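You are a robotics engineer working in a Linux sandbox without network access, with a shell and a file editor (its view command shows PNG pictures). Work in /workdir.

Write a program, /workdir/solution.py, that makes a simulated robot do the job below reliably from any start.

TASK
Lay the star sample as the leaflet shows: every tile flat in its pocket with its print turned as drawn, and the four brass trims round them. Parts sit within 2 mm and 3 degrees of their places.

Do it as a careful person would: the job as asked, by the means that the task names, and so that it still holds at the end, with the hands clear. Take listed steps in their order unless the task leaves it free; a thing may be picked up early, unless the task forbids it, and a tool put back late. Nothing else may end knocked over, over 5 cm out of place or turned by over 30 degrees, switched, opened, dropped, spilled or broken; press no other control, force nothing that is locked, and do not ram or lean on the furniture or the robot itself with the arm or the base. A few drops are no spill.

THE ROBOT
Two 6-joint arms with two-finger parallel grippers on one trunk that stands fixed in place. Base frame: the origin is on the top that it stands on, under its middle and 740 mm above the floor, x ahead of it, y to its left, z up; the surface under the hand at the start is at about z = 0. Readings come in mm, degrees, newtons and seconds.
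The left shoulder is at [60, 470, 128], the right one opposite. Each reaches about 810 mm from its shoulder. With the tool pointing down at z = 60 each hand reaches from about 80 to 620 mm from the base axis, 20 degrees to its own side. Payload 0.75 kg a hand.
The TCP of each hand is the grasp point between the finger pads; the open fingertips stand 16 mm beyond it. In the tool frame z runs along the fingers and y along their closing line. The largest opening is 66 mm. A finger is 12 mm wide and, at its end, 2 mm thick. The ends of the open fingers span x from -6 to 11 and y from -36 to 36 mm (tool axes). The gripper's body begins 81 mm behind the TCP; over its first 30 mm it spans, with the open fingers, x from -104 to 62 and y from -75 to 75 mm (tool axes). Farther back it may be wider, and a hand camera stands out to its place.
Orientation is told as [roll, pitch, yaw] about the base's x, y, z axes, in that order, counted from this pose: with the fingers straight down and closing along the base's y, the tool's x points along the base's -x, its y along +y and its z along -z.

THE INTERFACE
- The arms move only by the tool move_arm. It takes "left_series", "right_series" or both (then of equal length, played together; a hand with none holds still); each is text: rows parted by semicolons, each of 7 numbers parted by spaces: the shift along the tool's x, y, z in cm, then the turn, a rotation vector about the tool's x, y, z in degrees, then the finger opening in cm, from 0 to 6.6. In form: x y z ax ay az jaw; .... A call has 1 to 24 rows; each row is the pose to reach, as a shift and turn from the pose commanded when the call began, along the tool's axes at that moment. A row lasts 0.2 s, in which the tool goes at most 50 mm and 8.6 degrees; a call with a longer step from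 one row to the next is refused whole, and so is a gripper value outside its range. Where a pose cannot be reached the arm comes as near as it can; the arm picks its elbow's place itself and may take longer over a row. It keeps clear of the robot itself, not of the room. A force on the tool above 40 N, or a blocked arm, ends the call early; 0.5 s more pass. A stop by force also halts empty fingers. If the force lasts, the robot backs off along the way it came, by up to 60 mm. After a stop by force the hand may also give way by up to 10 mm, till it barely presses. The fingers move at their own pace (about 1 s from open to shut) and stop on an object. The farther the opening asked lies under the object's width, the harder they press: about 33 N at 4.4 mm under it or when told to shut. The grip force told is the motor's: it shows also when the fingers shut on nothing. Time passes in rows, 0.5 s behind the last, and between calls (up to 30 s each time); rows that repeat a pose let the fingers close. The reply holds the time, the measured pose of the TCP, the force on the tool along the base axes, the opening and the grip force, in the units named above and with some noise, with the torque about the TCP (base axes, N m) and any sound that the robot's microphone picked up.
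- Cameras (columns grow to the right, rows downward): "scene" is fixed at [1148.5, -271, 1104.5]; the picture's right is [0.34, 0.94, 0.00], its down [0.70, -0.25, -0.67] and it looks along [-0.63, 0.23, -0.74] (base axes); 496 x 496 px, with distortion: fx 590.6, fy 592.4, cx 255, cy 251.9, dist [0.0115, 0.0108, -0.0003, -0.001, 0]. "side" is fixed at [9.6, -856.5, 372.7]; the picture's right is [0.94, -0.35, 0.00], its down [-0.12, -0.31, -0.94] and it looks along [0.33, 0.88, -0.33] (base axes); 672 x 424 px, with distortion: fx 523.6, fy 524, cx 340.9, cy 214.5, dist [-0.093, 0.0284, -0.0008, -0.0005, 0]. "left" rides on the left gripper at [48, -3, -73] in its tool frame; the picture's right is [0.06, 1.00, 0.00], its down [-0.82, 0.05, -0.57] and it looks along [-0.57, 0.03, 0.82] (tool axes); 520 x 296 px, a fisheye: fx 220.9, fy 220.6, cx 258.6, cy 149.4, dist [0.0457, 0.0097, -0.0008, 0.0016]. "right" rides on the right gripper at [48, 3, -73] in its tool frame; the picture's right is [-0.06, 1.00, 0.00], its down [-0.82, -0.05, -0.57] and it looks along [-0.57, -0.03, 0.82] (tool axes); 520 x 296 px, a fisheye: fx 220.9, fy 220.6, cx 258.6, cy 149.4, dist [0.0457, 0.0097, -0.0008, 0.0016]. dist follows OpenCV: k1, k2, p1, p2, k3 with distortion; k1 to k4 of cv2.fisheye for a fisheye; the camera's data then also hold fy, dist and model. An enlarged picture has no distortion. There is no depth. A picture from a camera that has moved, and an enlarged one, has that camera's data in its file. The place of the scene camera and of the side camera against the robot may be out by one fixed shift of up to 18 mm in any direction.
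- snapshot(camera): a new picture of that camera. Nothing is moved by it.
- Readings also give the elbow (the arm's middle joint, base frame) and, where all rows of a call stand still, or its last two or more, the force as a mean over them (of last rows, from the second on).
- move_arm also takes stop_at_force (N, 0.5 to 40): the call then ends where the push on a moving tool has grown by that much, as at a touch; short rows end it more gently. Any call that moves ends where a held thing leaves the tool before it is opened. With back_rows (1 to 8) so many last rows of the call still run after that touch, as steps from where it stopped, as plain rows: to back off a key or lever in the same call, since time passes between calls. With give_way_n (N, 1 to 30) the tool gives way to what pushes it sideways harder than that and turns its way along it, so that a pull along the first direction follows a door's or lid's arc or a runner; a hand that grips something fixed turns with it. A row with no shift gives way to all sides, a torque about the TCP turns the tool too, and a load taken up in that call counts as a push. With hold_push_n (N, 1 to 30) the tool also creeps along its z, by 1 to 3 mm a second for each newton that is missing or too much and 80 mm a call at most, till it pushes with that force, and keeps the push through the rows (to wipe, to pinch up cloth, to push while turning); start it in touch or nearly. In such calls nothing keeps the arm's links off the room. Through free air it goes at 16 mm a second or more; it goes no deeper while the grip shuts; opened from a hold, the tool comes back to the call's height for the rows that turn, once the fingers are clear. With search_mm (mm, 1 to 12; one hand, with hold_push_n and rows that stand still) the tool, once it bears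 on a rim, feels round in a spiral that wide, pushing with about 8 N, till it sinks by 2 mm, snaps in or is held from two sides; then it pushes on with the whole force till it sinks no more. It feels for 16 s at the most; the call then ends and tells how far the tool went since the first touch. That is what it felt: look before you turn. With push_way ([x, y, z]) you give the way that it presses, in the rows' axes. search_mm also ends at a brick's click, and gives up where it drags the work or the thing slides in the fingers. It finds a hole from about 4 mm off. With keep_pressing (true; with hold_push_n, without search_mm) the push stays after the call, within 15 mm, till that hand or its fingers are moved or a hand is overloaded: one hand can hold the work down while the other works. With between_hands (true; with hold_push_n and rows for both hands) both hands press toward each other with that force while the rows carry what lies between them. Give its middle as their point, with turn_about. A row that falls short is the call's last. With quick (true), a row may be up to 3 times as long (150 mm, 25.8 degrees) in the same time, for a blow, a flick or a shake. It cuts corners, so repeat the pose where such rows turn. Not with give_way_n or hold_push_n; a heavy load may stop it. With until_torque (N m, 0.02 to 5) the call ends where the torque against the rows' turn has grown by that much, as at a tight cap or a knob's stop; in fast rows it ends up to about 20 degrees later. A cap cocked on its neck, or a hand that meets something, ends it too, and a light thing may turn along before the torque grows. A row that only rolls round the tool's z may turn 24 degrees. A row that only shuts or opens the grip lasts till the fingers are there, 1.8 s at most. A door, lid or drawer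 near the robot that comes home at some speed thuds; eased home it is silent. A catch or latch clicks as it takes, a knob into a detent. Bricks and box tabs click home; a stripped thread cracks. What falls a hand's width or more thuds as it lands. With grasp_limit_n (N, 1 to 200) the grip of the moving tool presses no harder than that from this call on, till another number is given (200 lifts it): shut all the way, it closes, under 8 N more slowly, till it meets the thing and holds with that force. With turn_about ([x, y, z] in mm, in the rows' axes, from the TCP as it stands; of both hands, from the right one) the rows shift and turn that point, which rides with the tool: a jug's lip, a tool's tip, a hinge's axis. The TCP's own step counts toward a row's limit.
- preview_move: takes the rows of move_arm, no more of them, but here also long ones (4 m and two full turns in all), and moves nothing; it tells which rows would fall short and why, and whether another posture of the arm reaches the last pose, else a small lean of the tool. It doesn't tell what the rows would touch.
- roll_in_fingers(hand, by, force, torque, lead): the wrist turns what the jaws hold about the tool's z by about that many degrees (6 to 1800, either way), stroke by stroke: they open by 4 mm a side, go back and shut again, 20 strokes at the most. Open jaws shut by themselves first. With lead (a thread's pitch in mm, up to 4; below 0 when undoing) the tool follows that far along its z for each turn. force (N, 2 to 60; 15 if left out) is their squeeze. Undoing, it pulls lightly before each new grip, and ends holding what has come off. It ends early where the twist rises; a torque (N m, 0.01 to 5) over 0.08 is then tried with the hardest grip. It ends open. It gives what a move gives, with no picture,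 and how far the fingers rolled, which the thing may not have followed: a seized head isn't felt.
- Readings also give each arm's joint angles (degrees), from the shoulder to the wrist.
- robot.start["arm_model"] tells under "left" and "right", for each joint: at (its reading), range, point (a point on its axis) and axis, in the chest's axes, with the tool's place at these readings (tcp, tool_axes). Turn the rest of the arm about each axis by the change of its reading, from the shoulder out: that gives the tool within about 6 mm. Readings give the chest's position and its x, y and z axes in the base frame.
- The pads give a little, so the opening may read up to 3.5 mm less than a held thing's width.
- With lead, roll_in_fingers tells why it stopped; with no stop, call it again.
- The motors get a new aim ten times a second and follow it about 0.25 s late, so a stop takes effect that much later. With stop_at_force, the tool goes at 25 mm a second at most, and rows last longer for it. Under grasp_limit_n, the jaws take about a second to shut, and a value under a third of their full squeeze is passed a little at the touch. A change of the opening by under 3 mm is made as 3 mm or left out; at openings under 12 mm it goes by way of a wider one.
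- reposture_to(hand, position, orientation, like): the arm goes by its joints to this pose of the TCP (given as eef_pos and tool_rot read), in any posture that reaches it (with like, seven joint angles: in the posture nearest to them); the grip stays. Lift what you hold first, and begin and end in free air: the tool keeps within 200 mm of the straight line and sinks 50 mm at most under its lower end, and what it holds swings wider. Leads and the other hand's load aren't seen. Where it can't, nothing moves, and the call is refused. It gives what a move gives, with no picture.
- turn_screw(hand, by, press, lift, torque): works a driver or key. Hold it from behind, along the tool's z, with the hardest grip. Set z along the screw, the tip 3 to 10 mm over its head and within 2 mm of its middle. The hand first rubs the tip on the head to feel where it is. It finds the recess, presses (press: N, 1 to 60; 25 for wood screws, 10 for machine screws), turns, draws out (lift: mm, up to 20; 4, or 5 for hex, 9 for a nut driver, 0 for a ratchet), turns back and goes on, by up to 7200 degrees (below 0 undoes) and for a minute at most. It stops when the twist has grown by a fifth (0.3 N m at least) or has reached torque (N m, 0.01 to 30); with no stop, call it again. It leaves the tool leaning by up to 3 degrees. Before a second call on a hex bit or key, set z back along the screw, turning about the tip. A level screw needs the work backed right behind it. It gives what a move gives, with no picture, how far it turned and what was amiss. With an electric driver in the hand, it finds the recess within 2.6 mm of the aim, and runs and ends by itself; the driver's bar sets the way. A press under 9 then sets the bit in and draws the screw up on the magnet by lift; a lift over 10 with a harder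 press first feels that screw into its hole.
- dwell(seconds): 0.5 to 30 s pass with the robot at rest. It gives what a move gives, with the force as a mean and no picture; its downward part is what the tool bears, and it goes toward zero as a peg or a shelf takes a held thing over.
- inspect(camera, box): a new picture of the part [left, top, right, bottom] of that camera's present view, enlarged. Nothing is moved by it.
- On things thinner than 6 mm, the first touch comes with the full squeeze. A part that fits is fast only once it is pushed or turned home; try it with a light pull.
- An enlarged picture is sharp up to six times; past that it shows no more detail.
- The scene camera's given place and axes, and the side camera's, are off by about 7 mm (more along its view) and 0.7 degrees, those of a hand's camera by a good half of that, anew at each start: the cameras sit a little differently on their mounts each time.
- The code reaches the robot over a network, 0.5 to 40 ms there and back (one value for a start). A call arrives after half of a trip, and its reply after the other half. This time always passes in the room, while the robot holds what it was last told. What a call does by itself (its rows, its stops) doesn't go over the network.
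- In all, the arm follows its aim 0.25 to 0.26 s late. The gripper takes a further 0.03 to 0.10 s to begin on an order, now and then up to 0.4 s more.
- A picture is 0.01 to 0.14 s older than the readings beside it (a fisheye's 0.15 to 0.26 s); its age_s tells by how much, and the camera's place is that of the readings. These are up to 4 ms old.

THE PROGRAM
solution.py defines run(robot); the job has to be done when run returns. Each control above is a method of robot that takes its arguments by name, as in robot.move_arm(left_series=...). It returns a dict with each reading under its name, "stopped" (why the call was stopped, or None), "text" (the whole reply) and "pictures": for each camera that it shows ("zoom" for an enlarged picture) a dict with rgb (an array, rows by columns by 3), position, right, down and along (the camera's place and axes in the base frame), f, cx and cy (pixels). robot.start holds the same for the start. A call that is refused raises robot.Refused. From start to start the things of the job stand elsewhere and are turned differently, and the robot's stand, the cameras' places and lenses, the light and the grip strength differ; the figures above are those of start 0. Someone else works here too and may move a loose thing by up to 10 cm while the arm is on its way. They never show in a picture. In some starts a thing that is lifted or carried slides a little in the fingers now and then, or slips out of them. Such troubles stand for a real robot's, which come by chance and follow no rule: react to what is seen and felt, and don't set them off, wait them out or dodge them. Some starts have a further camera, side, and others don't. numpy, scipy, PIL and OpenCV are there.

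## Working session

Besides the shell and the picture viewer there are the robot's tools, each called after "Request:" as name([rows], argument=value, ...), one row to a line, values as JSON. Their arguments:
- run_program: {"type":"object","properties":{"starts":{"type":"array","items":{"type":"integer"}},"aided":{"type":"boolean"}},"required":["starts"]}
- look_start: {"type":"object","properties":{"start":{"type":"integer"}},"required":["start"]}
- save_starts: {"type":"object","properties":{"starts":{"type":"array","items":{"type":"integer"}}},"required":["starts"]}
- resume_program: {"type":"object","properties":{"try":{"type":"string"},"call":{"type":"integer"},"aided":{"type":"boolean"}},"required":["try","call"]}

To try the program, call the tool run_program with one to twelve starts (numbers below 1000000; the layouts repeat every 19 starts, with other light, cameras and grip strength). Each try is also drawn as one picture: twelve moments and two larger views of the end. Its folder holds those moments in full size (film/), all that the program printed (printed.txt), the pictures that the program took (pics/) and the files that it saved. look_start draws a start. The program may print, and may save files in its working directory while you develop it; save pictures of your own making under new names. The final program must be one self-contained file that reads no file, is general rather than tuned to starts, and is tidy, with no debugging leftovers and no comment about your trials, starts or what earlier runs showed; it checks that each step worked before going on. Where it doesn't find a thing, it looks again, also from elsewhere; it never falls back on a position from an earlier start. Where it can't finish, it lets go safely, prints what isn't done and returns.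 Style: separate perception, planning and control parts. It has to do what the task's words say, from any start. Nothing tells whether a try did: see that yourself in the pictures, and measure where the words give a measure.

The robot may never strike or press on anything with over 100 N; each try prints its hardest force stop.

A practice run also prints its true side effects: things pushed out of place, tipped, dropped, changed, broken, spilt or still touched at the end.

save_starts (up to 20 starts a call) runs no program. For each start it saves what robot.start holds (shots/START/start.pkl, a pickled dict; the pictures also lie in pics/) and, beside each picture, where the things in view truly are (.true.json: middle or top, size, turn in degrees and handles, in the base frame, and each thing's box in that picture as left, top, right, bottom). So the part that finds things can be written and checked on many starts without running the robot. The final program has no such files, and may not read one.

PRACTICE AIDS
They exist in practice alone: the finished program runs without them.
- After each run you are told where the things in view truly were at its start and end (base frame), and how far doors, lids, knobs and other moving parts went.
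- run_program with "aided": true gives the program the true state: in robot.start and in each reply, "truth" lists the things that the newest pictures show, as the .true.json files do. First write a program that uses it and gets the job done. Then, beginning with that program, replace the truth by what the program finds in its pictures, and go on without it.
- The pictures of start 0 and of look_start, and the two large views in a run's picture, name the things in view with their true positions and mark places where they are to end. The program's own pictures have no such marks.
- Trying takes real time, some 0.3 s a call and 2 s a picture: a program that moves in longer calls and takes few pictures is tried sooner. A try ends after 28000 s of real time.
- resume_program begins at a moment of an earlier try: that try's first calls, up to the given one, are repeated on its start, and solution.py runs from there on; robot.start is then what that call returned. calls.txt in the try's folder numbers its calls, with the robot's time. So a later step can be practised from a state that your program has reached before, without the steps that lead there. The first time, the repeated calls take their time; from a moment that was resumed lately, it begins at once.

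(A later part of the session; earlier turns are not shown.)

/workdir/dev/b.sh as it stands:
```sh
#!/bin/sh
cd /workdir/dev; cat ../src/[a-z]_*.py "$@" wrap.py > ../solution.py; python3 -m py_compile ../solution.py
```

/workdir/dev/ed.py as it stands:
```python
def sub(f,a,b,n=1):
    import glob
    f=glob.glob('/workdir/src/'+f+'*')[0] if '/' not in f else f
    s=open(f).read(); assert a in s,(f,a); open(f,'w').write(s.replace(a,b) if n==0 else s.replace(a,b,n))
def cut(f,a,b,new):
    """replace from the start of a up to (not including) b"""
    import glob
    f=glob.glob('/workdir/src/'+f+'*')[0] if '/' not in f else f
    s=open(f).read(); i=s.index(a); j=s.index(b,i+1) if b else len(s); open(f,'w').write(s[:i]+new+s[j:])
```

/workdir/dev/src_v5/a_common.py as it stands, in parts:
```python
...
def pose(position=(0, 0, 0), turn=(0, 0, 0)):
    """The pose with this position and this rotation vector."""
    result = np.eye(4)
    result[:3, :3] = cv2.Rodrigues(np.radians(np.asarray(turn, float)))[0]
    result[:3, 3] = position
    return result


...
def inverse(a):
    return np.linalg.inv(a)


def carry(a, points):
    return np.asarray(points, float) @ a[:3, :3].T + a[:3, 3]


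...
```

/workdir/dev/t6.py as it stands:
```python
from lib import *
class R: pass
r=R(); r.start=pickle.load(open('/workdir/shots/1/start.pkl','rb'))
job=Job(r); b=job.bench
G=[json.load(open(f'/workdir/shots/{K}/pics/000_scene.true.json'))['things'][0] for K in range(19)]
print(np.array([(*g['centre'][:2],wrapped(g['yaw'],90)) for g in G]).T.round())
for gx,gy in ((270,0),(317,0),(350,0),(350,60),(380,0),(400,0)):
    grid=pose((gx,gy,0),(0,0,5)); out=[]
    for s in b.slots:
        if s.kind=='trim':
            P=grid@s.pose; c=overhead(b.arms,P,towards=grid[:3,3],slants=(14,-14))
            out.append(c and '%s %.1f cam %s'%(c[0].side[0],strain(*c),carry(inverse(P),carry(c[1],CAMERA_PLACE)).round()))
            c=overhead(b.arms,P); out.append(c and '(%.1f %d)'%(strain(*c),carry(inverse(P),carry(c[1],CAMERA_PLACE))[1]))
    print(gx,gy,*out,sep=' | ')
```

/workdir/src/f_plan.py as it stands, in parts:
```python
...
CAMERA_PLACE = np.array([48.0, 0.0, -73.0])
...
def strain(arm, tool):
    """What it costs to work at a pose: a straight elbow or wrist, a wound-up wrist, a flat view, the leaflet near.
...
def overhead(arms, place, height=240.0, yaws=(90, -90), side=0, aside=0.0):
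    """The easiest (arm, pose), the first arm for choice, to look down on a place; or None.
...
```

```bash
cd /workdir/dev; python3 - <<'EOF'
from ed import *
cut('/workdir/dev/t6.py','for gx,gy',None,'''for gx,gy in ((270,0),(317,0),(350,0),(350,60),(380,0),(400,0)):
    grid=pose((gx,gy,0),(0,0,5)); out=[]
    for s in b.slots:
        if s.kind=='trim':
            P=grid@s.pose; c=overhead(b.arms,P,side=-1,aside=-60.)
            out.append(c and '%s %.1f cam %s %+d'%(c[0].side[0],strain(*c),carry(inverse(P),carry(c[1],CAMERA_PLACE)).round(),np.sign(c[1][:3,0]@P[:3,1])))
    print(gx,gy,*out,sep=' | ')
''')
EOF
python3 t6.py; ./b.sh audit.py
```

```text
[[318. 317. 307. 316. 335. 317. 308. 310. 311. 326. 320. 347. 340. 254. 319. 320. 339. 269. 334.]
 [ 17.  12.   6.  15. -40.  14.  50.   9.   5.  56.   2.   6.   7.  59.   1.  61. -33. -42.  26.]
 [  0.   6.  -1.   6.   0.   7.   2.  -5.   1.   7.  -1.  -2.  -6.  -7.  -2.  -3.   0.   1.   1.]]
270 | 0 | r 0.3 cam [  0. -58. 218.] +1 | l 2.3 cam [  0. -58. 218.] +1 | l 0.8 cam [  0. -58. 218.] +1 | l 0.0 cam [  0. -58. 218.] +1
317 | 0 | l 0.9 cam [  0. -58. 218.] -1 | r 0.3 cam [ -0. -58. 218.] -1 | r 0.5 cam [  0. -58. 218.] -1 | l 0.9 cam [  0. -58. 218.] +1
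350 | 0 | l 0.7 cam [  0. -58. 218.] -1 | r 0.9 cam [ -0. -58. 218.] -1 | r 0.4 cam [  0. -58. 218.] -1 | l 1.4 cam [  0. -58. 218.] +1
350 | 60 | l 0.8 cam [  0. -58. 218.] +1 | l 1.4 cam [  0. -58. 218.] +1 | l 0.3 cam [  0. -58. 218.] +1 | l 0.0 cam [  0. -58. 218.] +1
380 | 0 | l 0.7 cam [  0. -58. 218.] -1 | r 0.7 cam [ -0. -58. 218.] -1 | r 0.9 cam [  0. -58. 218.] -1 | l 4.4 cam [  0. -58. 218.] +1
400 | 0 | l 1.3 cam [  0. -58. 218.] -1 | r 1.8 cam [ -0. -58. 218.] -1 | r 0.5 cam [  0. -58. 218.] -1 | r 5.0 cam [  0. -58. 218.] +1
```

Request:
run_program(starts=[39,40,22,24,25,26,28,29,30,31,36,18])

```text
start 39: the program ran to its end; ended at 1676 s after 914 calls; force stops 0; side effects: none; picture: runs/028_start39/film.png
truly, at the start (base frame, mm): tile setting grid middle [317.0, 12.0, 10.0], turned -84.0 degrees; point tile middle [235.0, 223.0, 18.0], turned -180.0 degrees; point tile middle [307.0, 223.0, 18.0], turned 1.0 degrees; point tile middle [379.0, 223.0, 18.0], turned 177.0 degrees; corner tile middle [451.0, 224.0, 18.0], turned 2.0 degrees; point tile middle [234.0, 301.0, 18.0], turned -90.0 degrees; centre tile middle [306.0, 301.0, 18.0], turned 93.0 degrees; centre tile middle [378.0, 301.0, 18.0], turned -176.0 degrees; centre tile middle [450.0, 302.0, 18.0], turned 88.0 degrees; point tile middle [232.0, -192.0, 18.0], turned 0.0 degrees; point tile middle [304.0, -192.0, 18.0], turned 89.0 degrees; corner tile middle [376.0, -192.0, 18.0], turned 178.0 degrees; corner tile middle [448.0, -192.0, 18.0], turned 92.0 degrees; centre tile middle [232.0, -270.0, 18.0], turned 177.0 degrees; point tile middle [304.0, -270.0, 18.0], turned 180.0 degrees; corner tile middle [376.0, -270.0, 18.0], turned 87.0 degrees
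truly, at the end (base frame, mm): tile setting grid middle [317.0, 12.0, 10.0], turned -84.0 degrees; point tile middle [235.0, 30.0, 20.0], turned -174.0 degrees; point tile middle [393.0, 47.0, 20.0], turned -84.0 degrees; point tile middle [282.0, 88.0, 20.0], turned 6.0 degrees; corner tile middle [387.0, 99.0, 20.0], turned 6.0 degrees; point tile middle [335.0, 94.0, 20.0], turned 96.0 degrees; centre tile middle [288.0, 36.0, 20.0], turned 96.0 degrees; centre tile middle [340.0, 41.0, 20.0], turned 7.0 degrees; centre tile middle [346.0, -12.0, 20.0], turned -84.0 degrees; point tile middle [241.0, -23.0, 20.0], turned 96.0 degrees; point tile middle [398.0, -6.0, 20.0], turned 6.0 degrees; corner tile middle [305.0, -130.0, 20.0], turned -175.0 degrees; corner tile middle [246.0, -75.0, 20.0], turned 96.0 degrees; centre tile middle [293.0, -17.0, 20.0], turned -174.0 degrees; point tile middle [299.0, -70.0, 20.0], turned -84.0 degrees; corner tile middle [229.0, 83.0, 20.0], turned 97.0 degrees
 the commanded pose is now the measured one
[338] FOUND ('point', array([229.95, 305.34,  18.73]), -89, 1)
[393] MISHAP stopped in row 8 (right hand): the held thing left the tool; the commanded pose is now the
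Mishap: stopped in row 8 (right hand): the held thing left the tool; the commanded pose is now the measured one
[400] FOUND None
[422] MISHAP a corner part is not where it was
Mishap: a corner part is not where it was
[426] FOUND ('corner', array([ 443.12, -275.4 ,   17.58]), -3, 0)
[450] MISHAP a corner part is not where it was
Mishap: a corner part is not where it was
[456] FOUND None
[478] MISHAP a corner part is not where it was
Mishap: a corner part is not where it was
[484] FOUND None
[506] MISHAP a corner part is not where it was
Mishap: a corner part is not where it was
[513] FOUND None
[535] MISHAP a corner part is not where it was
Mishap: a corner part is not where it was
[541] FOUND None
[563] MISHAP a corner part is not where it was
Mishap: a corner part is not where it was
[570] FOUND None
[592] MISHAP a corner part is not where it was
Mishap: a corner part is not where it was
[598] FOUND None
[620] MISHAP a corner part is not where it was
Mishap: a corner part is not where it was
[626] FOUND None
[709] MISHAP a corner part is not where it was
Mishap: a corner part is not where it was
[715] FOUND None
[738] MISHAP a corner part is not where it was
Mishap: a corner part is not where it was
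[744] FOUND None
[766] MISHAP a corner part is not where it was
Mishap: a corner part is not where it was
[773] FOUND None
[795] MISHAP a corner part is not where it was
Mishap: a corner part is not where it was
[801] FOUND None
[823] MISHAP a corner part is not where it was
Mishap: a corner part is not where it was
[830] FOUND None
[852] MISHAP a corner part is not where it was
Mishap: a corner part is not where it was
[858] FOUND None
[880] MISHAP a corner part is not where it was
Mishap: a corner part is not where it was
[886] FOUND None
[909] MISHAP a corner part is not where it was
Mishap: a corner part is not where it was
Giving up: too many tries have failed
Not done: the corner tile of step 5 at (79, -80) mm from the grid's middle
Not done: the trim of step 6 at (0, 114) mm from the grid's middle
Not done: the trim of step 6 at (-114, 0) mm from the grid's middle
Not done: the trim of step 6 at (-0, -114) mm from the grid's middle
Not done: the trim of step 6 at (114, -0) mm from the grid's middle
cpu 187 s, sim 1676 s, calls 915, pictures 360

start 40: the program ran to its end; ended at 962 s after 678 calls; force stops 0; side effects: none; picture: runs/028_start40/film.png
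truly, at the start (base frame, mm): tile setting grid middle [307.0, 6.0, 10.0], turned -91.0 degrees; point tile middle [236.0, 225.0, 18.0], turned -180.0 degrees; point tile middle [308.0, 225.0, 18.0], turned 1.0 degrees; point tile middle [380.0, 225.0, 18.0], turned 177.0 degrees; corner tile middle [452.0, 225.0, 18.0], turned 2.0 degrees; point tile middle [236.0, 303.0, 18.0], turned -90.0 degrees; centre tile middle [308.0, 303.0, 18.0], turned 93.0 degrees; centre tile middle [380.0, 303.0, 18.0], turned -176.0 degrees; centre tile middle [452.0, 303.0, 18.0], turned 88.0 degrees; point tile middle [232.0, -192.0, 18.0], turned 0.0 degrees; point tile middle [304.0, -192.0, 18.0], turned 89.0 degrees; corner tile middle [376.0, -192.0, 18.0], turned 178.0 degrees; corner tile middle [448.0, -192.0, 18.0], turned 92.0 degrees; centre tile middle [232.0, -270.0, 18.0], turned 177.0 degrees; point tile middle [304.0, -270.0, 18.0], turned 180.0 degrees; corner tile middle [376.0, -270.0, 18.0], turned 87.0 degrees
truly, at the end (base frame, mm): tile setting grid middle [307.0, 6.0, 10.0], turned -91.0 degrees; point tile middle [228.0, 34.0, 20.0], turned 179.0 degrees; point tile middle [336.0, 84.0, 20.0], turned 89.0 degrees; point tile middle [283.0, 86.0, 20.0], turned -1.0 degrees; corner tile middle [388.0, 83.0, 20.0], turned -1.0 degrees; point tile middle [388.0, 30.0, 20.0], turned -91.0 degrees; centre tile middle [282.0, 33.0, 20.0], turned 89.0 degrees; centre tile middle [334.0, 31.0, 20.0], turned -2.0 degrees; centre tile middle [280.0, -20.0, 20.0], turned 179.0 degrees; point tile middle [279.0, -72.0, 20.0], turned -91.0 degrees; point tile middle [386.0, -23.0, 20.0], turned -1.0 degrees; corner tile middle [385.0, -75.0, 20.0], turned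 178.0 degrees; corner tile middle [225.0, -72.0, 20.0], turned -1.0 degrees; centre tile middle [334.0, -21.0, 20.0], turned -91.0 degrees; point tile middle [332.0, -74.0, 20.0], turned 179.0 degrees; corner tile middle [229.0, 87.0, 20.0], turned -91.0 degrees
[115] MISHAP stopped in row 9 (left hand): the held thing left the tool; the commanded pose is now the 
Mishap: stopped in row 9 (left hand): the held thing left the tool; the commanded pose is now the measured one
[120] FOUND ('centre', array([370.84, 306.08,  19.54]), -93, 1)
[241] MISHAP stopped in row 6 (right hand): the held thing left the tool; the commanded pose is now the
Mishap: stopped in row 6 (right hand): the held thing left the tool; the commanded pose is now the measured one
[246] FOUND ('point', array([ 313.77, -206.71,   18.44]), 179, 1)
[341] MISHAP stopped in row 8 (left hand): the held thing left the tool; the commanded pose is now the 
Mishap: stopped in row 8 (left hand): the held thing left the tool; the commanded pose is now the measured one
[347] FOUND ('corner', array([447.48, 230.09,  20.93]), 2, 0)
[349] MISHAP a corner part is not where it was
Mishap: a corner part is not where it was
[353] FOUND ('corner', array([379.35, 239.18,  20.98]), 0, 1)
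The sample is laid.
cpu 40 s, sim 962 s, calls 679, pictures 279

start 22: the program ran to its end; ended at 903 s after 612 calls; force stops 0; side effects: none; picture: runs/028_start22/film.png
truly, at the start (base frame, mm): tile setting grid middle [316.0, 15.0, 10.0], turned -84.0 degrees; point tile middle [232.0, 212.0, 18.0], turned -180.0 degrees; point tile middle [304.0, 212.0, 18.0], turned 1.0 degrees; point tile middle [376.0, 212.0, 18.0], turned 177.0 degrees; corner tile middle [448.0, 212.0, 18.0], turned 2.0 degrees; point tile middle [232.0, 290.0, 18.0], turned -90.0 degrees; centre tile middle [304.0, 290.0, 18.0], turned 93.0 degrees; centre tile middle [376.0, 290.0, 18.0], turned -176.0 degrees; centre tile middle [448.0, 290.0, 18.0], turned 88.0 degrees; point tile middle [232.0, -192.0, 18.0], turned 0.0 degrees; point tile middle [304.0, -192.0, 18.0], turned 89.0 degrees; corner tile middle [376.0, -192.0, 18.0], turned 178.0 degrees; corner tile middle [448.0, -192.0, 18.0], turned 92.0 degrees; centre tile middle [232.0, -270.0, 18.0], turned 177.0 degrees; point tile middle [304.0, -270.0, 18.0], turned 180.0 degrees; corner tile middle [376.0, -270.0, 18.0], turned 87.0 degrees
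truly, at the end (base frame, mm): tile setting grid middle [316.0, 15.0, 10.0], turned -84.0 degrees; point tile middle [282.0, 91.0, 20.0], turned 6.0 degrees; point tile middle [392.0, 51.0, 20.0], turned -84.0 degrees; point tile middle [334.0, 97.0, 20.0], turned 96.0 degrees; corner tile middle [387.0, 103.0, 20.0], turned 6.0 degrees; point tile middle [234.0, 33.0, 20.0], turned -174.0 degrees; centre tile middle [339.0, 44.0, 20.0], turned 7.0 degrees; centre tile middle [287.0, 39.0, 20.0], turned 96.0 degrees; centre tile middle [345.0, -8.0, 20.0], turned -84.0 degrees; point tile middle [239.0, -20.0, 20.0], turned 96.0 degrees; point tile middle [298.0, -66.0, 20.0], turned -84.0 degrees; corner tile middle [245.0, -72.0, 20.0], turned -174.0 degrees; corner tile middle [403.0, -56.0, 20.0], turned -84.0 degrees; centre tile middle [293.0, -13.0, 20.0], turned -174.0 degrees; point tile middle [398.0, -2.0, 20.0], turned 6.0 degrees; corner tile middle [228.0, 86.0, 20.0], turned -84.0 degrees
The sample is laid.
cpu 34 s, sim 903 s, calls 613, pictures 254

start 24: the program ran to its end; ended at 1083 s after 779 calls; force stops 0; side effects: none; picture: runs/028_start24/film.png
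truly, at the start (base frame, mm): tile setting grid middle [317.0, 14.0, 10.0], turned -83.0 degrees; point tile middle [238.0, 218.0, 18.0], turned -177.0 degrees; point tile middle [310.0, 221.0, 18.0], turned 4.0 degrees; point tile middle [382.0, 225.0, 18.0], turned 180.0 degrees; corner tile middle [454.0, 228.0, 18.0], turned 5.0 degrees; point tile middle [234.0, 296.0, 18.0], turned -87.0 degrees; centre tile middle [306.0, 299.0, 18.0], turned 95.0 degrees; centre tile middle [378.0, 302.0, 18.0], turned -173.0 degrees; centre tile middle [450.0, 306.0, 18.0], turned 90.0 degrees; point tile middle [232.0, -192.0, 18.0], turned 0.0 degrees; point tile middle [304.0, -192.0, 18.0], turned 89.0 degrees; corner tile middle [376.0, -192.0, 18.0], turned 178.0 degrees; corner tile middle [448.0, -192.0, 18.0], turned 92.0 degrees; centre tile middle [232.0, -270.0, 18.0], turned 177.0 degrees; point tile middle [304.0, -270.0, 18.0], turned 180.0 degrees; corner tile middle [376.0, -270.0, 18.0], turned 87.0 degrees
truly, at the end (base frame, mm): tile setting grid middle [317.0, 14.0, 10.0], turned -83.0 degrees; point tile middle [334.0, 96.0, 20.0], turned 97.0 degrees; point tile middle [282.0, 89.0, 20.0], turned 7.0 degrees; point tile middle [393.0, 49.0, 20.0], turned -83.0 degrees; corner tile middle [387.0, 102.0, 20.0], turned -173.0 degrees; point tile middle [235.0, 31.0, 20.0], turned -173.0 degrees; centre tile middle [347.0, -9.0, 20.0], turned -83.0 degrees; centre tile middle [288.0, 37.0, 20.0], turned 97.0 degrees; centre tile middle [340.0, 44.0, 20.0], turned 7.0 degrees; point tile middle [400.0, -3.0, 20.0], turned 7.0 degrees; point tile middle [300.0, -68.0, 20.0], turned -83.0 degrees; corner tile middle [229.0, 84.0, 20.0], turned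 97.0 degrees; corner tile middle [248.0, -75.0, 20.0], turned 6.0 degrees; centre tile middle [294.0, -16.0, 20.0], turned -173.0 degrees; point tile middle [241.0, -21.0, 20.0], turned 97.0 degrees; corner tile middle [406.0, -56.0, 20.0], turned -83.0 degrees
[174] MISHAP a point part is not where it was
Mishap: a point part is not where it was
[179] FOUND ('point', array([ 251.35, -272.27,   21.04]), 174, 0)
[198] MISHAP the hand has come down on something
Mishap: the hand has come down on something
[209] FOUND ('point', array([ 251.18, -269.11,   19.81]), 174, 1)
[507] MISHAP the hand does not settle
Mishap: the hand does not settle
[520] FOUND ('trim', array([335.85, 411.43,  20.76]), 3, 0)
[617] MISHAP the hand does not settle
Mishap: the hand does not settle
[630] FOUND ('trim', array([339.24, 364.92,  20.95]), 3, 0)
The sample is laid.
cpu 47 s, sim 1083 s, calls 780, pictures 322

start 25: the program ran to its end; ended at 882 s after 630 calls; force stops 0; side effects: none; picture: runs/028_start25/film.png
truly, at the start (base frame, mm): tile setting grid middle [308.0, 50.0, 10.0], turned -88.0 degrees; point tile middle [232.0, 262.0, 18.0], turned -180.0 degrees; point tile middle [304.0, 262.0, 18.0], turned 1.0 degrees; point tile middle [376.0, 262.0, 18.0], turned 177.0 degrees; corner tile middle [448.0, 262.0, 18.0], turned 2.0 degrees; point tile middle [232.0, 340.0, 18.0], turned -90.0 degrees; centre tile middle [304.0, 340.0, 18.0], turned 93.0 degrees; centre tile middle [376.0, 340.0, 18.0], turned -176.0 degrees; centre tile middle [448.0, 340.0, 18.0], turned 88.0 degrees; point tile middle [232.0, -142.0, 18.0], turned 0.0 degrees; point tile middle [304.0, -142.0, 18.0], turned 89.0 degrees; corner tile middle [376.0, -142.0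, 18.0], turned 178.0 degrees; corner tile middle [448.0, -142.0, 18.0], turned 92.0 degrees; centre tile middle [232.0, -220.0, 18.0], turned 177.0 degrees; point tile middle [304.0, -220.0, 18.0], turned 180.0 degrees; corner tile middle [376.0, -220.0, 18.0], turned 87.0 degrees
truly, at the end (base frame, mm): tile setting grid middle [308.0, 50.0, 10.0], turned -88.0 degrees; point tile middle [388.0, 25.0, 20.0], turned 2.0 degrees; point tile middle [387.0, 79.0, 20.0], turned -89.0 degrees; point tile middle [332.0, 130.0, 20.0], turned 91.0 degrees; corner tile middle [385.0, 132.0, 20.0], turned 2.0 degrees; point tile middle [279.0, 129.0, 20.0], turned 2.0 degrees; centre tile middle [281.0, 75.0, 20.0], turned 92.0 degrees; centre tile middle [335.0, 24.0, 20.0], turned -88.0 degrees; centre tile middle [333.0, 77.0, 20.0], turned 2.0 degrees; point tile middle [284.0, -30.0, 20.0], turned -88.0 degrees; point tile middle [228.0, 74.0, 20.0], turned -178.0 degrees; corner tile middle [226.0, 127.0, 20.0], turned -178.0 degrees; corner tile middle [390.0, -27.0, 20.0], turned 92.0 degrees; centre tile middle [282.0, 22.0, 20.0], turned -179.0 degrees; point tile middle [337.0, -29.0, 20.0], turned -178.0 degrees; corner tile middle [231.0, -33.0, 20.0], turned -88.0 degrees
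The sample is laid.
cpu 36 s, sim 882 s, calls 631, pictures 267

start 26: the program ran to its end; ended at 1072 s after 738 calls; force stops 0; side effects: none; picture: runs/028_start26/film.png
truly, at the start (base frame, mm): tile setting grid middle [310.0, 9.0, 10.0], turned -95.0 degrees; point tile middle [232.0, 212.0, 18.0], turned -180.0 degrees; point tile middle [304.0, 212.0, 18.0], turned 1.0 degrees; point tile middle [376.0, 212.0, 18.0], turned 177.0 degrees; corner tile middle [448.0, 212.0, 18.0], turned 2.0 degrees; point tile middle [232.0, 290.0, 18.0], turned -90.0 degrees; centre tile middle [304.0, 290.0, 18.0], turned 93.0 degrees; centre tile middle [376.0, 290.0, 18.0], turned -176.0 degrees; centre tile middle [448.0, 290.0, 18.0], turned 88.0 degrees; point tile middle [232.0, -192.0, 18.0], turned 0.0 degrees; point tile middle [304.0, -192.0, 18.0], turned 89.0 degrees; corner tile middle [376.0, -192.0, 18.0], turned 178.0 degrees; corner tile middle [448.0, -192.0, 18.0], turned 92.0 degrees; centre tile middle [232.0, -270.0, 18.0], turned 177.0 degrees; point tile middle [304.0, -270.0, 18.0], turned 180.0 degrees; corner tile middle [376.0, -270.0, 18.0], turned 87.0 degrees
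truly, at the end (base frame, mm): tile setting grid middle [310.0, 9.0, 10.0], turned -95.0 degrees; point tile middle [391.0, 29.0, 20.0], turned -95.0 degrees; point tile middle [291.0, 90.0, 20.0], turned -5.0 degrees; point tile middle [233.0, 42.0, 20.0], turned 175.0 degrees; corner tile middle [396.0, 81.0, 20.0], turned -5.0 degrees; point tile middle [343.0, 86.0, 20.0], turned 85.0 degrees; centre tile middle [286.0, 38.0, 20.0], turned 85.0 degrees; centre tile middle [339.0, 33.0, 20.0], turned -5.0 degrees; centre tile middle [282.0, -15.0, 20.0], turned 175.0 degrees; point tile middle [388.0, -25.0, 20.0], turned -5.0 degrees; point tile middle [229.0, -10.0, 20.0], turned 85.0 degrees; corner tile middle [224.0, -63.0, 20.0], turned -5.0 degrees; corner tile middle [238.0, 95.0, 20.0], turned 85.0 degrees; centre tile middle [335.0, -19.0, 20.0], turned -95.0 degrees; point tile middle [330.0, -73.0, 20.0], turned 175.0 degrees; corner tile middle [383.0, -77.0, 20.0], turned 85.0 degrees
[396] MISHAP a corner part is not where it was
Mishap: a corner part is not where it was
[403] FOUND ('corner', array([ 390.83, -207.94,   19.82]), 7, 1)
[502] NOT SEATED
[536] MISHAP the hand has come down on something
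Mishap: the hand has come down on something
[548] FOUND ('trim', array([318.37, 125.67,  23.  ]), -5, 0)
[551] NOT SEATED
[588] MISHAP the hand has come down on something
Mishap: the hand has come down on something
[600] FOUND ('trim', array([319.95, 125.17,  23.  ]), -5, 0)
The sample is laid.
cpu 50 s, sim 1072 s, calls 739, pictures 303

start 28: the program ran to its end; ended at 966 s after 656 calls; force stops 0; side effects: none; picture: runs/028_start28/film.png
truly, at the start (base frame, mm): tile setting grid middle [326.0, 56.0, 10.0], turned -173.0 degrees; point tile middle [235.0, 266.0, 18.0], turned 179.0 degrees; point tile middle [307.0, 265.0, 18.0], turned 0.0 degrees; point tile middle [379.0, 263.0, 18.0], turned 176.0 degrees; corner tile middle [451.0, 262.0, 18.0], turned 1.0 degrees; point tile middle [237.0, 344.0, 18.0], turned -91.0 degrees; centre tile middle [309.0, 343.0, 18.0], turned 91.0 degrees; centre tile middle [381.0, 341.0, 18.0], turned -177.0 degrees; centre tile middle [453.0, 340.0, 18.0], turned 87.0 degrees; point tile middle [232.0, -142.0, 18.0], turned 0.0 degrees; point tile middle [304.0, -142.0, 18.0], turned 89.0 degrees; corner tile middle [376.0, -142.0, 18.0], turned 178.0 degrees; corner tile middle [448.0, -142.0, 18.0], turned 92.0 degrees; centre tile middle [232.0, -220.0, 18.0], turned 177.0 degrees; point tile middle [304.0, -220.0, 18.0], turned 180.0 degrees; corner tile middle [376.0, -220.0, 18.0], turned 87.0 degrees
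truly, at the end (base frame, mm): tile setting grid middle [326.0, 56.0, 10.0], turned -173.0 degrees; point tile middle [408.0, 40.0, 20.0], turned 7.0 degrees; point tile middle [290.0, 132.0, 20.0], turned 7.0 degrees; point tile middle [402.0, 92.0, 20.0], turned -82.0 degrees; corner tile middle [395.0, 145.0, 20.0], turned 7.0 degrees; point tile middle [342.0, 139.0, 20.0], turned 97.0 degrees; centre tile middle [297.0, 80.0, 20.0], turned 97.0 degrees; centre tile middle [349.0, 86.0, 20.0], turned 7.0 degrees; centre tile middle [355.0, 34.0, 20.0], turned -83.0 degrees; point tile middle [250.0, 20.0, 20.0], turned 97.0 degrees; point tile middle [362.0, -19.0, 20.0], turned -173.0 degrees; corner tile middle [257.0, -32.0, 20.0], turned 7.0 degrees; corner tile middle [416.0, -13.0, 20.0], turned -173.0 degrees; centre tile middle [303.0, 26.0, 20.0], turned -173.0 degrees; point tile middle [310.0, -26.0, 20.0], turned -83.0 degrees; corner tile middle [237.0, 126.0, 20.0], turned -83.0 degrees
[409] STAND UP left [291.48 471.15   9.  ] 180 10 7.0 to [ 342.64 -181.57   12.  ]
[411] MISHAP a trim part is not where it was
Mishap: a trim part is not where it was
[420] FOUND ('trim', array([285.8 , 483.21,   6.3 ]), -23, 0)
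[420] STAND UP left [282.35 474.9    6.3 ] 180 0 7.0 to [ 342.64 -181.57   12.  ]
[423] MISHAP a trim part is not where it was
Mishap: a trim part is not where it was
[431] FOUND ('trim', array([284.57, 483.97,   7.39]), -23, 0)
[431] STAND UP left [281.12 475.66   7.39] 180 10 7.0 to [ 342.64 -181.57   12.  ]
[433] MISHAP a trim part is not where it was
Mishap: a trim part is not where it was
[440] FOUND ('trim', array([292.68, 480.53,   7.65]), -23, 0)
[440] STAND UP left [289.23 472.22   7.65] 180 0 7.0 to [ 342.64 -181.57   12.  ]
[443] MISHAP a trim part is not where it was
Mishap: a trim part is not where it was
[450] FOUND ('trim', array([293.17, 480.11,   8.27]), -23, 0)
[450] STAND UP left [289.72 471.8    8.27] 180 10 7.0 to [ 342.64 -181.57   12.  ]
[452] MISHAP a trim part is not where it was
Mishap: a trim part is not where it was
[459] FOUND ('trim', array([291.85, 483.42,  17.68]), -23, 0)
[537] MISHAP a trim part is not where it was
Mishap: a trim part is not where it was
[545] FOUND ('trim', array([ 345.7 , -215.68,   18.76]), 178, 0)
The sample is laid.
cpu 61 s, sim 966 s, calls 657, pictures 270

start 29: the program ran to its end; ended at 1208 s after 836 calls; force stops 0; side effects: none; picture: runs/028_start29/film.png
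truly, at the start (base frame, mm): tile setting grid middle [320.0, 2.0, 10.0], turned -91.0 degrees; point tile middle [222.0, 191.0, 18.0], turned -132.0 degrees; point tile middle [304.0, 212.0, 18.0], turned 1.0 degrees; point tile middle [376.0, 212.0, 18.0], turned 177.0 degrees; corner tile middle [448.0, 212.0, 18.0], turned 2.0 degrees; point tile middle [232.0, 290.0, 18.0], turned -90.0 degrees; centre tile middle [304.0, 290.0, 18.0], turned 93.0 degrees; centre tile middle [376.0, 290.0, 18.0], turned -176.0 degrees; centre tile middle [448.0, 290.0, 18.0], turned 88.0 degrees; point tile middle [231.0, -195.0, 18.0], turned 1.0 degrees; point tile middle [303.0, -193.0, 18.0], turned 90.0 degrees; corner tile middle [375.0, -191.0, 18.0], turned 179.0 degrees; corner tile middle [447.0, -189.0, 18.0], turned 94.0 degrees; centre tile middle [233.0, -273.0, 18.0], turned 179.0 degrees; point tile middle [305.0, -271.0, 18.0], turned -179.0 degrees; corner tile middle [377.0, -269.0, 18.0], turned 88.0 degrees
truly, at the end (base frame, mm): tile setting grid middle [320.0, 2.0, 10.0], turned -91.0 degrees; point tile middle [347.0, 81.0, 20.0], turned 90.0 degrees; point tile middle [294.0, 82.0, 20.0], turned -1.0 degrees; point tile middle [400.0, 28.0, 20.0], turned -91.0 degrees; corner tile middle [400.0, 81.0, 20.0], turned -1.0 degrees; point tile middle [240.0, 30.0, 20.0], turned 179.0 degrees; centre tile middle [294.0, 29.0, 20.0], turned 90.0 degrees; centre tile middle [293.0, -24.0, 20.0], turned 180.0 degrees; centre tile middle [346.0, 28.0, 20.0], turned -1.0 degrees; point tile middle [293.0, -77.0, 20.0], turned -91.0 degrees; point tile middle [240.0, -23.0, 20.0], turned 89.0 degrees; corner tile middle [240.0, -76.0, 20.0], turned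 -1.0 degrees; corner tile middle [398.0, -78.0, 20.0], turned 179.0 degrees; centre tile middle [346.0, -25.0, 20.0], turned -90.0 degrees; point tile middle [345.0, -78.0, 20.0], turned 179.0 degrees; corner tile middle [241.0, 83.0, 20.0], turned -91.0 degrees
[422] STAND UP right [ 413.97 -412.98    6.3 ] 0 0 7.0 to [157.55  13.13   0.  ]
[425] MISHAP a trim part is not where it was
Mishap: a trim part is not where it was
[432] FOUND ('trim', array([ 417.8 , -472.61,    6.69]), 8, 0)
[432] STAND UP right [ 416.49 -463.71    6.69] 0 0 7.0 to [157.55  13.13   0.  ]
[633] NOT SEATED
[670] NOT SEATED
[707] NOT SEATED
[731] MISHAP the hand has come down on something
Mishap: the hand has come down on something
[744] FOUND ('trim', array([ 317.33, -107.53,   23.  ]), 180, 0)
[746] NOT SEATED
The sample is laid.
cpu 69 s, sim 1208 s, calls 837, pictures 350

start 30: the program ran to its end; ended at 1012 s after 694 calls; force stops 0; side effects: none; picture: runs/028_start30/film.png
truly, at the start (base frame, mm): tile setting grid middle [347.0, 6.0, 10.0], turned -92.0 degrees; point tile middle [232.0, 212.0, 18.0], turned -180.0 degrees; point tile middle [304.0, 212.0, 18.0], turned 1.0 degrees; point tile middle [379.0, 198.0, 18.0], turned -178.0 degrees; corner tile middle [448.0, 212.0, 18.0], turned 2.0 degrees; point tile middle [232.0, 290.0, 18.0], turned -90.0 degrees; centre tile middle [304.0, 290.0, 18.0], turned 93.0 degrees; centre tile middle [376.0, 290.0, 18.0], turned -176.0 degrees; centre tile middle [448.0, 290.0, 18.0], turned 88.0 degrees; point tile middle [217.0, -197.0, 18.0], turned -31.0 degrees; point tile middle [304.0, -192.0, 18.0], turned 89.0 degrees; corner tile middle [376.0, -192.0, 18.0], turned 178.0 degrees; corner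 tile middle [448.0, -192.0, 18.0], turned 92.0 degrees; centre tile middle [232.0, -270.0, 18.0], turned 177.0 degrees; point tile middle [304.0, -270.0, 18.0], turned 180.0 degrees; corner tile middle [376.0, -270.0, 18.0], turned 87.0 degrees
truly, at the end (base frame, mm): tile setting grid middle [347.0, 6.0, 10.0], turned -92.0 degrees; point tile middle [427.0, 30.0, 20.0], turned -92.0 degrees; point tile middle [322.0, 86.0, 20.0], turned -3.0 degrees; point tile middle [376.0, 84.0, 20.0], turned 88.0 degrees; corner tile middle [428.0, 83.0, 20.0], turned -2.0 degrees; point tile middle [268.0, 35.0, 20.0], turned 178.0 degrees; centre tile middle [374.0, 32.0, 20.0], turned -2.0 degrees; centre tile middle [321.0, 33.0, 20.0], turned 88.0 degrees; centre tile middle [319.0, -19.0, 20.0], turned 178.0 degrees; point tile middle [425.0, -23.0, 20.0], turned -2.0 degrees; point tile middle [371.0, -74.0, 20.0], turned 178.0 degrees; corner tile middle [270.0, 88.0, 20.0], turned 178.0 degrees; corner tile middle [265.0, -72.0, 20.0], turned -2.0 degrees; centre tile middle [373.0, -22.0, 20.0], turned -92.0 degrees; point tile middle [318.0, -72.0, 20.0], turned -92.0 degrees; corner tile middle [423.0, -76.0, 20.0], turned -92.0 degrees
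[41] MISHAP stopped in row 9 (right hand): the held thing left the tool; the commanded pose is now the
Mishap: stopped in row 9 (right hand): the held thing left the tool; the commanded pose is now the measured one
[46] FOUND ('centre', array([ 232.6 , -270.4 ,   19.61]), -4, 1)
[132] MISHAP stopped in row 8 (left hand): the held thing left the tool; the commanded pose is now the 
Mishap: stopped in row 8 (left hand): the held thing left the tool; the commanded pose is now the measured one
[137] FOUND ('centre', array([374.88, 286.73,  18.47]), -93, 1)
[283] MISHAP stopped in row 8 (right hand): the held thing left the tool; the commanded pose is now the
Mishap: stopped in row 8 (right hand): the held thing left the tool; the commanded pose is now the measured one
[288] FOUND ('point', array([ 306.26, -193.75,   18.06]), 89, 1)
[323] MISHAP stopped in row 17 (left hand): the held thing left the tool; the commanded pose is now the
Mishap: stopped in row 17 (left hand): the held thing left the tool; the commanded pose is now the measured one
[329] FOUND ('point', array([361.87,  88.12,  25.56]), 82, 1)
[379] MISHAP stopped in row 5 (left hand): the held thing left the tool; the commanded pose is now the 
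Mishap: stopped in row 5 (left hand): the held thing left the tool; the commanded pose is now the measured one
[384] FOUND ('corner', array([450.53, 191.54,  18.63]), 1, 1)
The sample is laid.
cpu 44 s, sim 1012 s, calls 695, pictures 280

start 31: the program ran to its end; ended at 875 s after 615 calls; force stops 0; side effects: none; picture: runs/028_start31/film.png
truly, at the start (base frame, mm): tile setting grid middle [340.0, 7.0, 10.0], turned -96.0 degrees; point tile middle [232.0, 212.0, 18.0], turned -180.0 degrees; point tile middle [304.0, 212.0, 18.0], turned 1.0 degrees; point tile middle [376.0, 212.0, 18.0], turned 177.0 degrees; corner tile middle [448.0, 212.0, 18.0], turned 2.0 degrees; point tile middle [232.0, 290.0, 18.0], turned -90.0 degrees; centre tile middle [304.0, 290.0, 18.0], turned 93.0 degrees; centre tile middle [376.0, 290.0, 18.0], turned -176.0 degrees; centre tile middle [448.0, 290.0, 18.0], turned 88.0 degrees; point tile middle [236.0, -180.0, 18.0], turned -92.0 degrees; point tile middle [304.0, -192.0, 18.0], turned 89.0 degrees; corner tile middle [376.0, -192.0, 18.0], turned 178.0 degrees; corner tile middle [448.0, -192.0, 18.0], turned 92.0 degrees; centre tile middle [232.0, -270.0, 18.0], turned 177.0 degrees; point tile middle [304.0, -270.0, 18.0], turned 180.0 degrees; corner tile middle [376.0, -270.0, 18.0], turned 87.0 degrees
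truly, at the end (base frame, mm): tile setting grid middle [340.0, 7.0, 10.0], turned -96.0 degrees; point tile middle [421.0, 25.0, 20.0], turned -96.0 degrees; point tile middle [321.0, 89.0, 20.0], turned -6.0 degrees; point tile middle [374.0, 83.0, 20.0], turned 84.0 degrees; corner tile middle [427.0, 78.0, 20.0], turned -6.0 degrees; point tile middle [263.0, 42.0, 20.0], turned 174.0 degrees; centre tile middle [311.0, -17.0, 20.0], turned 174.0 degrees; centre tile middle [316.0, 36.0, 20.0], turned 84.0 degrees; centre tile middle [369.0, 30.0, 20.0], turned -6.0 degrees; point tile middle [305.0, -69.0, 20.0], turned -96.0 degrees; point tile middle [258.0, -11.0, 20.0], turned 84.0 degrees; corner tile middle [252.0, -64.0, 20.0], turned -6.0 degrees; corner tile middle [269.0, 95.0, 20.0], turned 174.0 degrees; centre tile middle [364.0, -22.0, 20.0], turned -96.0 degrees; point tile middle [358.0, -75.0, 20.0], turned 174.0 degrees; corner tile middle [411.0, -80.0, 20.0], turned -96.0 degrees
The sample is laid.
cpu 36 s, sim 875 s, calls 616, pictures 257

start 36: the program ran to its end; ended at 4 s after 2 calls; force stops 0; side effects: none; picture: runs/028_start36/film.png
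truly, at the start (base frame, mm): tile setting grid middle [269.0, -42.0, 10.0], turned -179.0 degrees; point tile middle [232.0, 162.0, 18.0], turned -180.0 degrees; point tile middle [304.0, 162.0, 18.0], turned 1.0 degrees; point tile middle [376.0, 162.0, 18.0], turned 177.0 degrees; corner tile middle [448.0, 162.0, 18.0], turned 2.0 degrees; point tile middle [232.0, 240.0, 18.0], turned -90.0 degrees; centre tile middle [304.0, 240.0, 18.0], turned 93.0 degrees; centre tile middle [376.0, 240.0, 18.0], turned -176.0 degrees; centre tile middle [448.0, 240.0, 18.0], turned 88.0 degrees; point tile middle [232.0, -242.0, 18.0], turned 0.0 degrees; point tile middle [304.0, -242.0, 18.0], turned 89.0 degrees; corner tile middle [376.0, -242.0, 18.0], turned 178.0 degrees; corner tile middle [448.0, -242.0, 18.0], turned 92.0 degrees; centre tile middle [232.0, -320.0, 18.0], turned 177.0 degrees; point tile middle [304.0, -320.0, 18.0], turned 180.0 degrees; corner tile middle [376.0, -320.0, 18.0], turned 87.0 degrees
truly, at the end (base frame, mm): tile setting grid middle [269.0, -42.0, 10.0], turned -179.0 degrees; point tile middle [232.0, 162.0, 18.0], turned -180.0 degrees; point tile middle [304.0, 162.0, 18.0], turned 1.0 degrees; point tile middle [376.0, 162.0, 18.0], turned 177.0 degrees; corner tile middle [448.0, 162.0, 18.0], turned 2.0 degrees; point tile middle [232.0, 240.0, 18.0], turned -90.0 degrees; centre tile middle [304.0, 240.0, 18.0], turned 93.0 degrees; centre tile middle [376.0, 240.0, 18.0], turned -176.0 degrees; centre tile middle [448.0, 240.0, 18.0], turned 88.0 degrees; point tile middle [232.0, -242.0, 18.0], turned 0.0 degrees; point tile middle [304.0, -242.0, 18.0], turned 89.0 degrees; corner tile middle [376.0, -242.0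, 18.0], turned 178.0 degrees; corner tile middle [448.0, -242.0, 18.0], turned 92.0 degrees; centre tile middle [232.0, -320.0, 18.0], turned 177.0 degrees; point tile middle [304.0, -320.0, 18.0], turned 180.0 degrees; corner tile middle [376.0, -320.0, 18.0], turned 87.0 degrees
Giving up: a pose is out of reach
Not done: the centre tile of step 2 at (26, 26) mm from the grid's middle
Not done: the centre tile of step 2 at (-26, 26) mm from the grid's middle
Not done: the centre tile of step 2 at (-27, -26) mm from the grid's middle
Not done: the centre tile of step 2 at (26, -27) mm from the grid's middle
Not done: the point tile of step 3 at (80, 26) mm from the grid's middle
Not done: the point tile of step 3 at (-80, 27) mm from the grid's middle
Not done: the point tile of step 3 at (-80, -26) mm from the grid's middle
Not done: the point tile of step 3 at (80, -27) mm from the grid's middle
Not done: the point tile of step 4 at (26, 80) mm from the grid's middle
Not done: the point tile of step 4 at (-26, 80) mm from the grid's middle
Not done: the point tile of step 4 at (-27, -80) mm from the grid's middle
Not done: the point tile of step 4 at (26, -80) mm from the grid's middle
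Not done: the corner tile of step 5 at (80, 80) mm from the grid's middle
Not done: the corner tile of step 5 at (-80, 80) mm from the grid's middle
Not done: the corner tile of step 5 at (-80, -79) mm from the grid's middle
Not done: the corner tile of step 5 at (79, -80) mm from the grid's middle
Not done: the trim of step 6 at (0, 114) mm from the grid's middle
Not done: the trim of step 6 at (-114, 0) mm from the grid's middle
Not done: the trim of step 6 at (-0, -114) mm from the grid's middle
Not done: the trim of step 6 at (114, -0) mm from the grid's middle
cpu 0 s, sim 4 s, calls 3, pictures 0

start 18: the program ran to its end; ended at 1354 s after 877 calls; force stops 0; side effects: none; picture: runs/028_start18/film.png
truly, at the start (base frame, mm): tile setting grid middle [334.0, 26.0, 10.0], turned -89.0 degrees; point tile middle [232.0, 212.0, 18.0], turned -180.0 degrees; point tile middle [304.0, 212.0, 18.0], turned 1.0 degrees; point tile middle [376.0, 212.0, 18.0], turned 177.0 degrees; corner tile middle [454.0, 288.0, 18.0], turned -42.0 degrees; point tile middle [232.0, 290.0, 18.0], turned -90.0 degrees; centre tile middle [304.0, 290.0, 18.0], turned 93.0 degrees; centre tile middle [376.0, 290.0, 18.0], turned -176.0 degrees; centre tile middle [448.0, 364.0, 18.0], turned 4.0 degrees; point tile middle [232.0, -192.0, 18.0], turned 0.0 degrees; point tile middle [304.0, -192.0, 18.0], turned 89.0 degrees; corner tile middle [376.0, -192.0, 18.0], turned 178.0 degrees; corner tile middle [450.0, -165.0, 18.0], turned 89.0 degrees; centre tile middle [226.0, -277.0, 18.0], turned 25.0 degrees; point tile middle [304.0, -270.0, 18.0], turned 180.0 degrees; corner tile middle [376.0, -270.0, 18.0], turned 87.0 degrees
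truly, at the end (base frame, mm): tile setting grid middle [334.0, 26.0, 10.0], turned -89.0 degrees; point tile middle [360.0, 105.0, 20.0], turned 91.0 degrees; point tile middle [254.0, 51.0, 20.0], turned -180.0 degrees; point tile middle [414.0, 53.0, 20.0], turned -89.0 degrees; corner tile middle [413.0, 106.0, 20.0], turned -89.0 degrees; point tile middle [306.0, 105.0, 20.0], turned 1.0 degrees; centre tile middle [308.0, -2.0, 20.0], turned -179.0 degrees; centre tile middle [307.0, 52.0, 20.0], turned 91.0 degrees; centre tile middle [360.0, 52.0, 20.0], turned 0.0 degrees; point tile middle [414.0, 0.0, 20.0], turned 1.0 degrees; point tile middle [255.0, -2.0, 20.0], turned 91.0 degrees; corner tile middle [256.0, -55.0, 20.0], turned 1.0 degrees; corner tile middle [414.0, -52.0, 20.0], turned 1.0 degrees; centre tile middle [361.0, 0.0, 20.0], turned -89.0 degrees; point tile middle [309.0, -54.0, 20.0], turned -89.0 degrees; corner tile middle [254.0, 105.0, 20.0], turned 1.0 degrees
OUND ('trim', array([455.08,  35.95,  25.2 ]), 87, 24)
[643] ASIDE left trim [451.42  36.15  16.98] to [340.08 268.2   12.  ]
[645] MISHAP a trim part is not where it was
Mishap: a trim part is not where it was
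[652] FOUND ('trim', array([454.87,  35.63,  36.02]), 87, 1)
[652] STAND UP left [463.85  35.12  36.02] 180 0 7.0 to [ 338.36 -228.56   12.  ]
[659] MISHAP a trim part is not where it was
Mishap: a trim part is not where it was
[667] FOUND ('trim', array([454.94,  36.22,  25.21]), 87, 24)
[667] ASIDE left trim [451.28  36.44  16.99] to [340.08 268.2   12.  ]
[670] MISHAP a trim part is not where it was
Mishap: a trim part is not where it was
[677] FOUND ('trim', array([454.78,  35.62,  36.18]), 87, 1)
[677] STAND UP left [463.77  35.09  36.18] 180 -10 7.0 to [ 338.36 -228.56   12.  ]
[684] MISHAP a trim part is not where it was
Mishap: a trim part is not where it was
[692] FOUND ('trim', array([454.87,  35.2 ,  36.2 ]), 87, 0)
[692] STAND UP left [463.85  34.69  36.2 ] 180 0 7.0 to [ 338.36 -228.56   12.  ]
[699] MISHAP a trim part is not where it was
Mishap: a trim part is not where it was
[707] FOUND ('trim', array([454.85,  35.68,  35.98]), 87, 1)
[707] STAND UP left [463.83  35.16  35.98] 180 -10 7.0 to [ 338.36 -228.56   12.  ]
[714] MISHAP a trim part is not where it was
Mishap: a trim part is not where it was
[722] FOUND ('trim', array([454.94,  35.38,  35.89]), 87, 0)
[722] STAND UP left [463.93  34.87  35.89] 180 0 7.0 to [ 338.36 -228.56   12.  ]
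[731] MISHAP a trim part is not where it was
Mishap: a trim part is not where it was
[739] FOUND ('trim', array([454.87,  35.5 ,  36.1 ]), 87, 1)
[739] STAND UP left [463.86  34.99  36.1 ] 180 -10 7.0 to [ 338.36 -228.56   12.  ]
[746] MISHAP a trim part is not where it was
Mishap: a trim part is not where it was
[754] FOUND ('trim', array([454.83,  35.59,  36.21]), 87, 1)
[754] STAND UP left [463.82  35.08  36.21] 180 0 7.0 to [ 338.36 -228.56   12.  ]
[763] MISHAP a trim part is not where it was
Mishap: a trim part is not where it was
[771] FOUND ('trim', array([455.09,  37.73,  25.21]), 87, 24)
[775] MISHAP a trim part is not where it was
Mishap: a trim part is not where it was
[782] FOUND ('trim', array([ 337.09, -269.97,   19.49]), -180, 0)
[819] NOT SEATED
[856] NOT SEATED
Giving up: too many tries have failed
Not done: the trim of step 6 at (-0, -114) mm from the grid's middle
Not done: the trim of step 6 at (114, -0) mm from the grid's middle
cpu 142 s, sim 1354 s, calls 878, pictures 349
```

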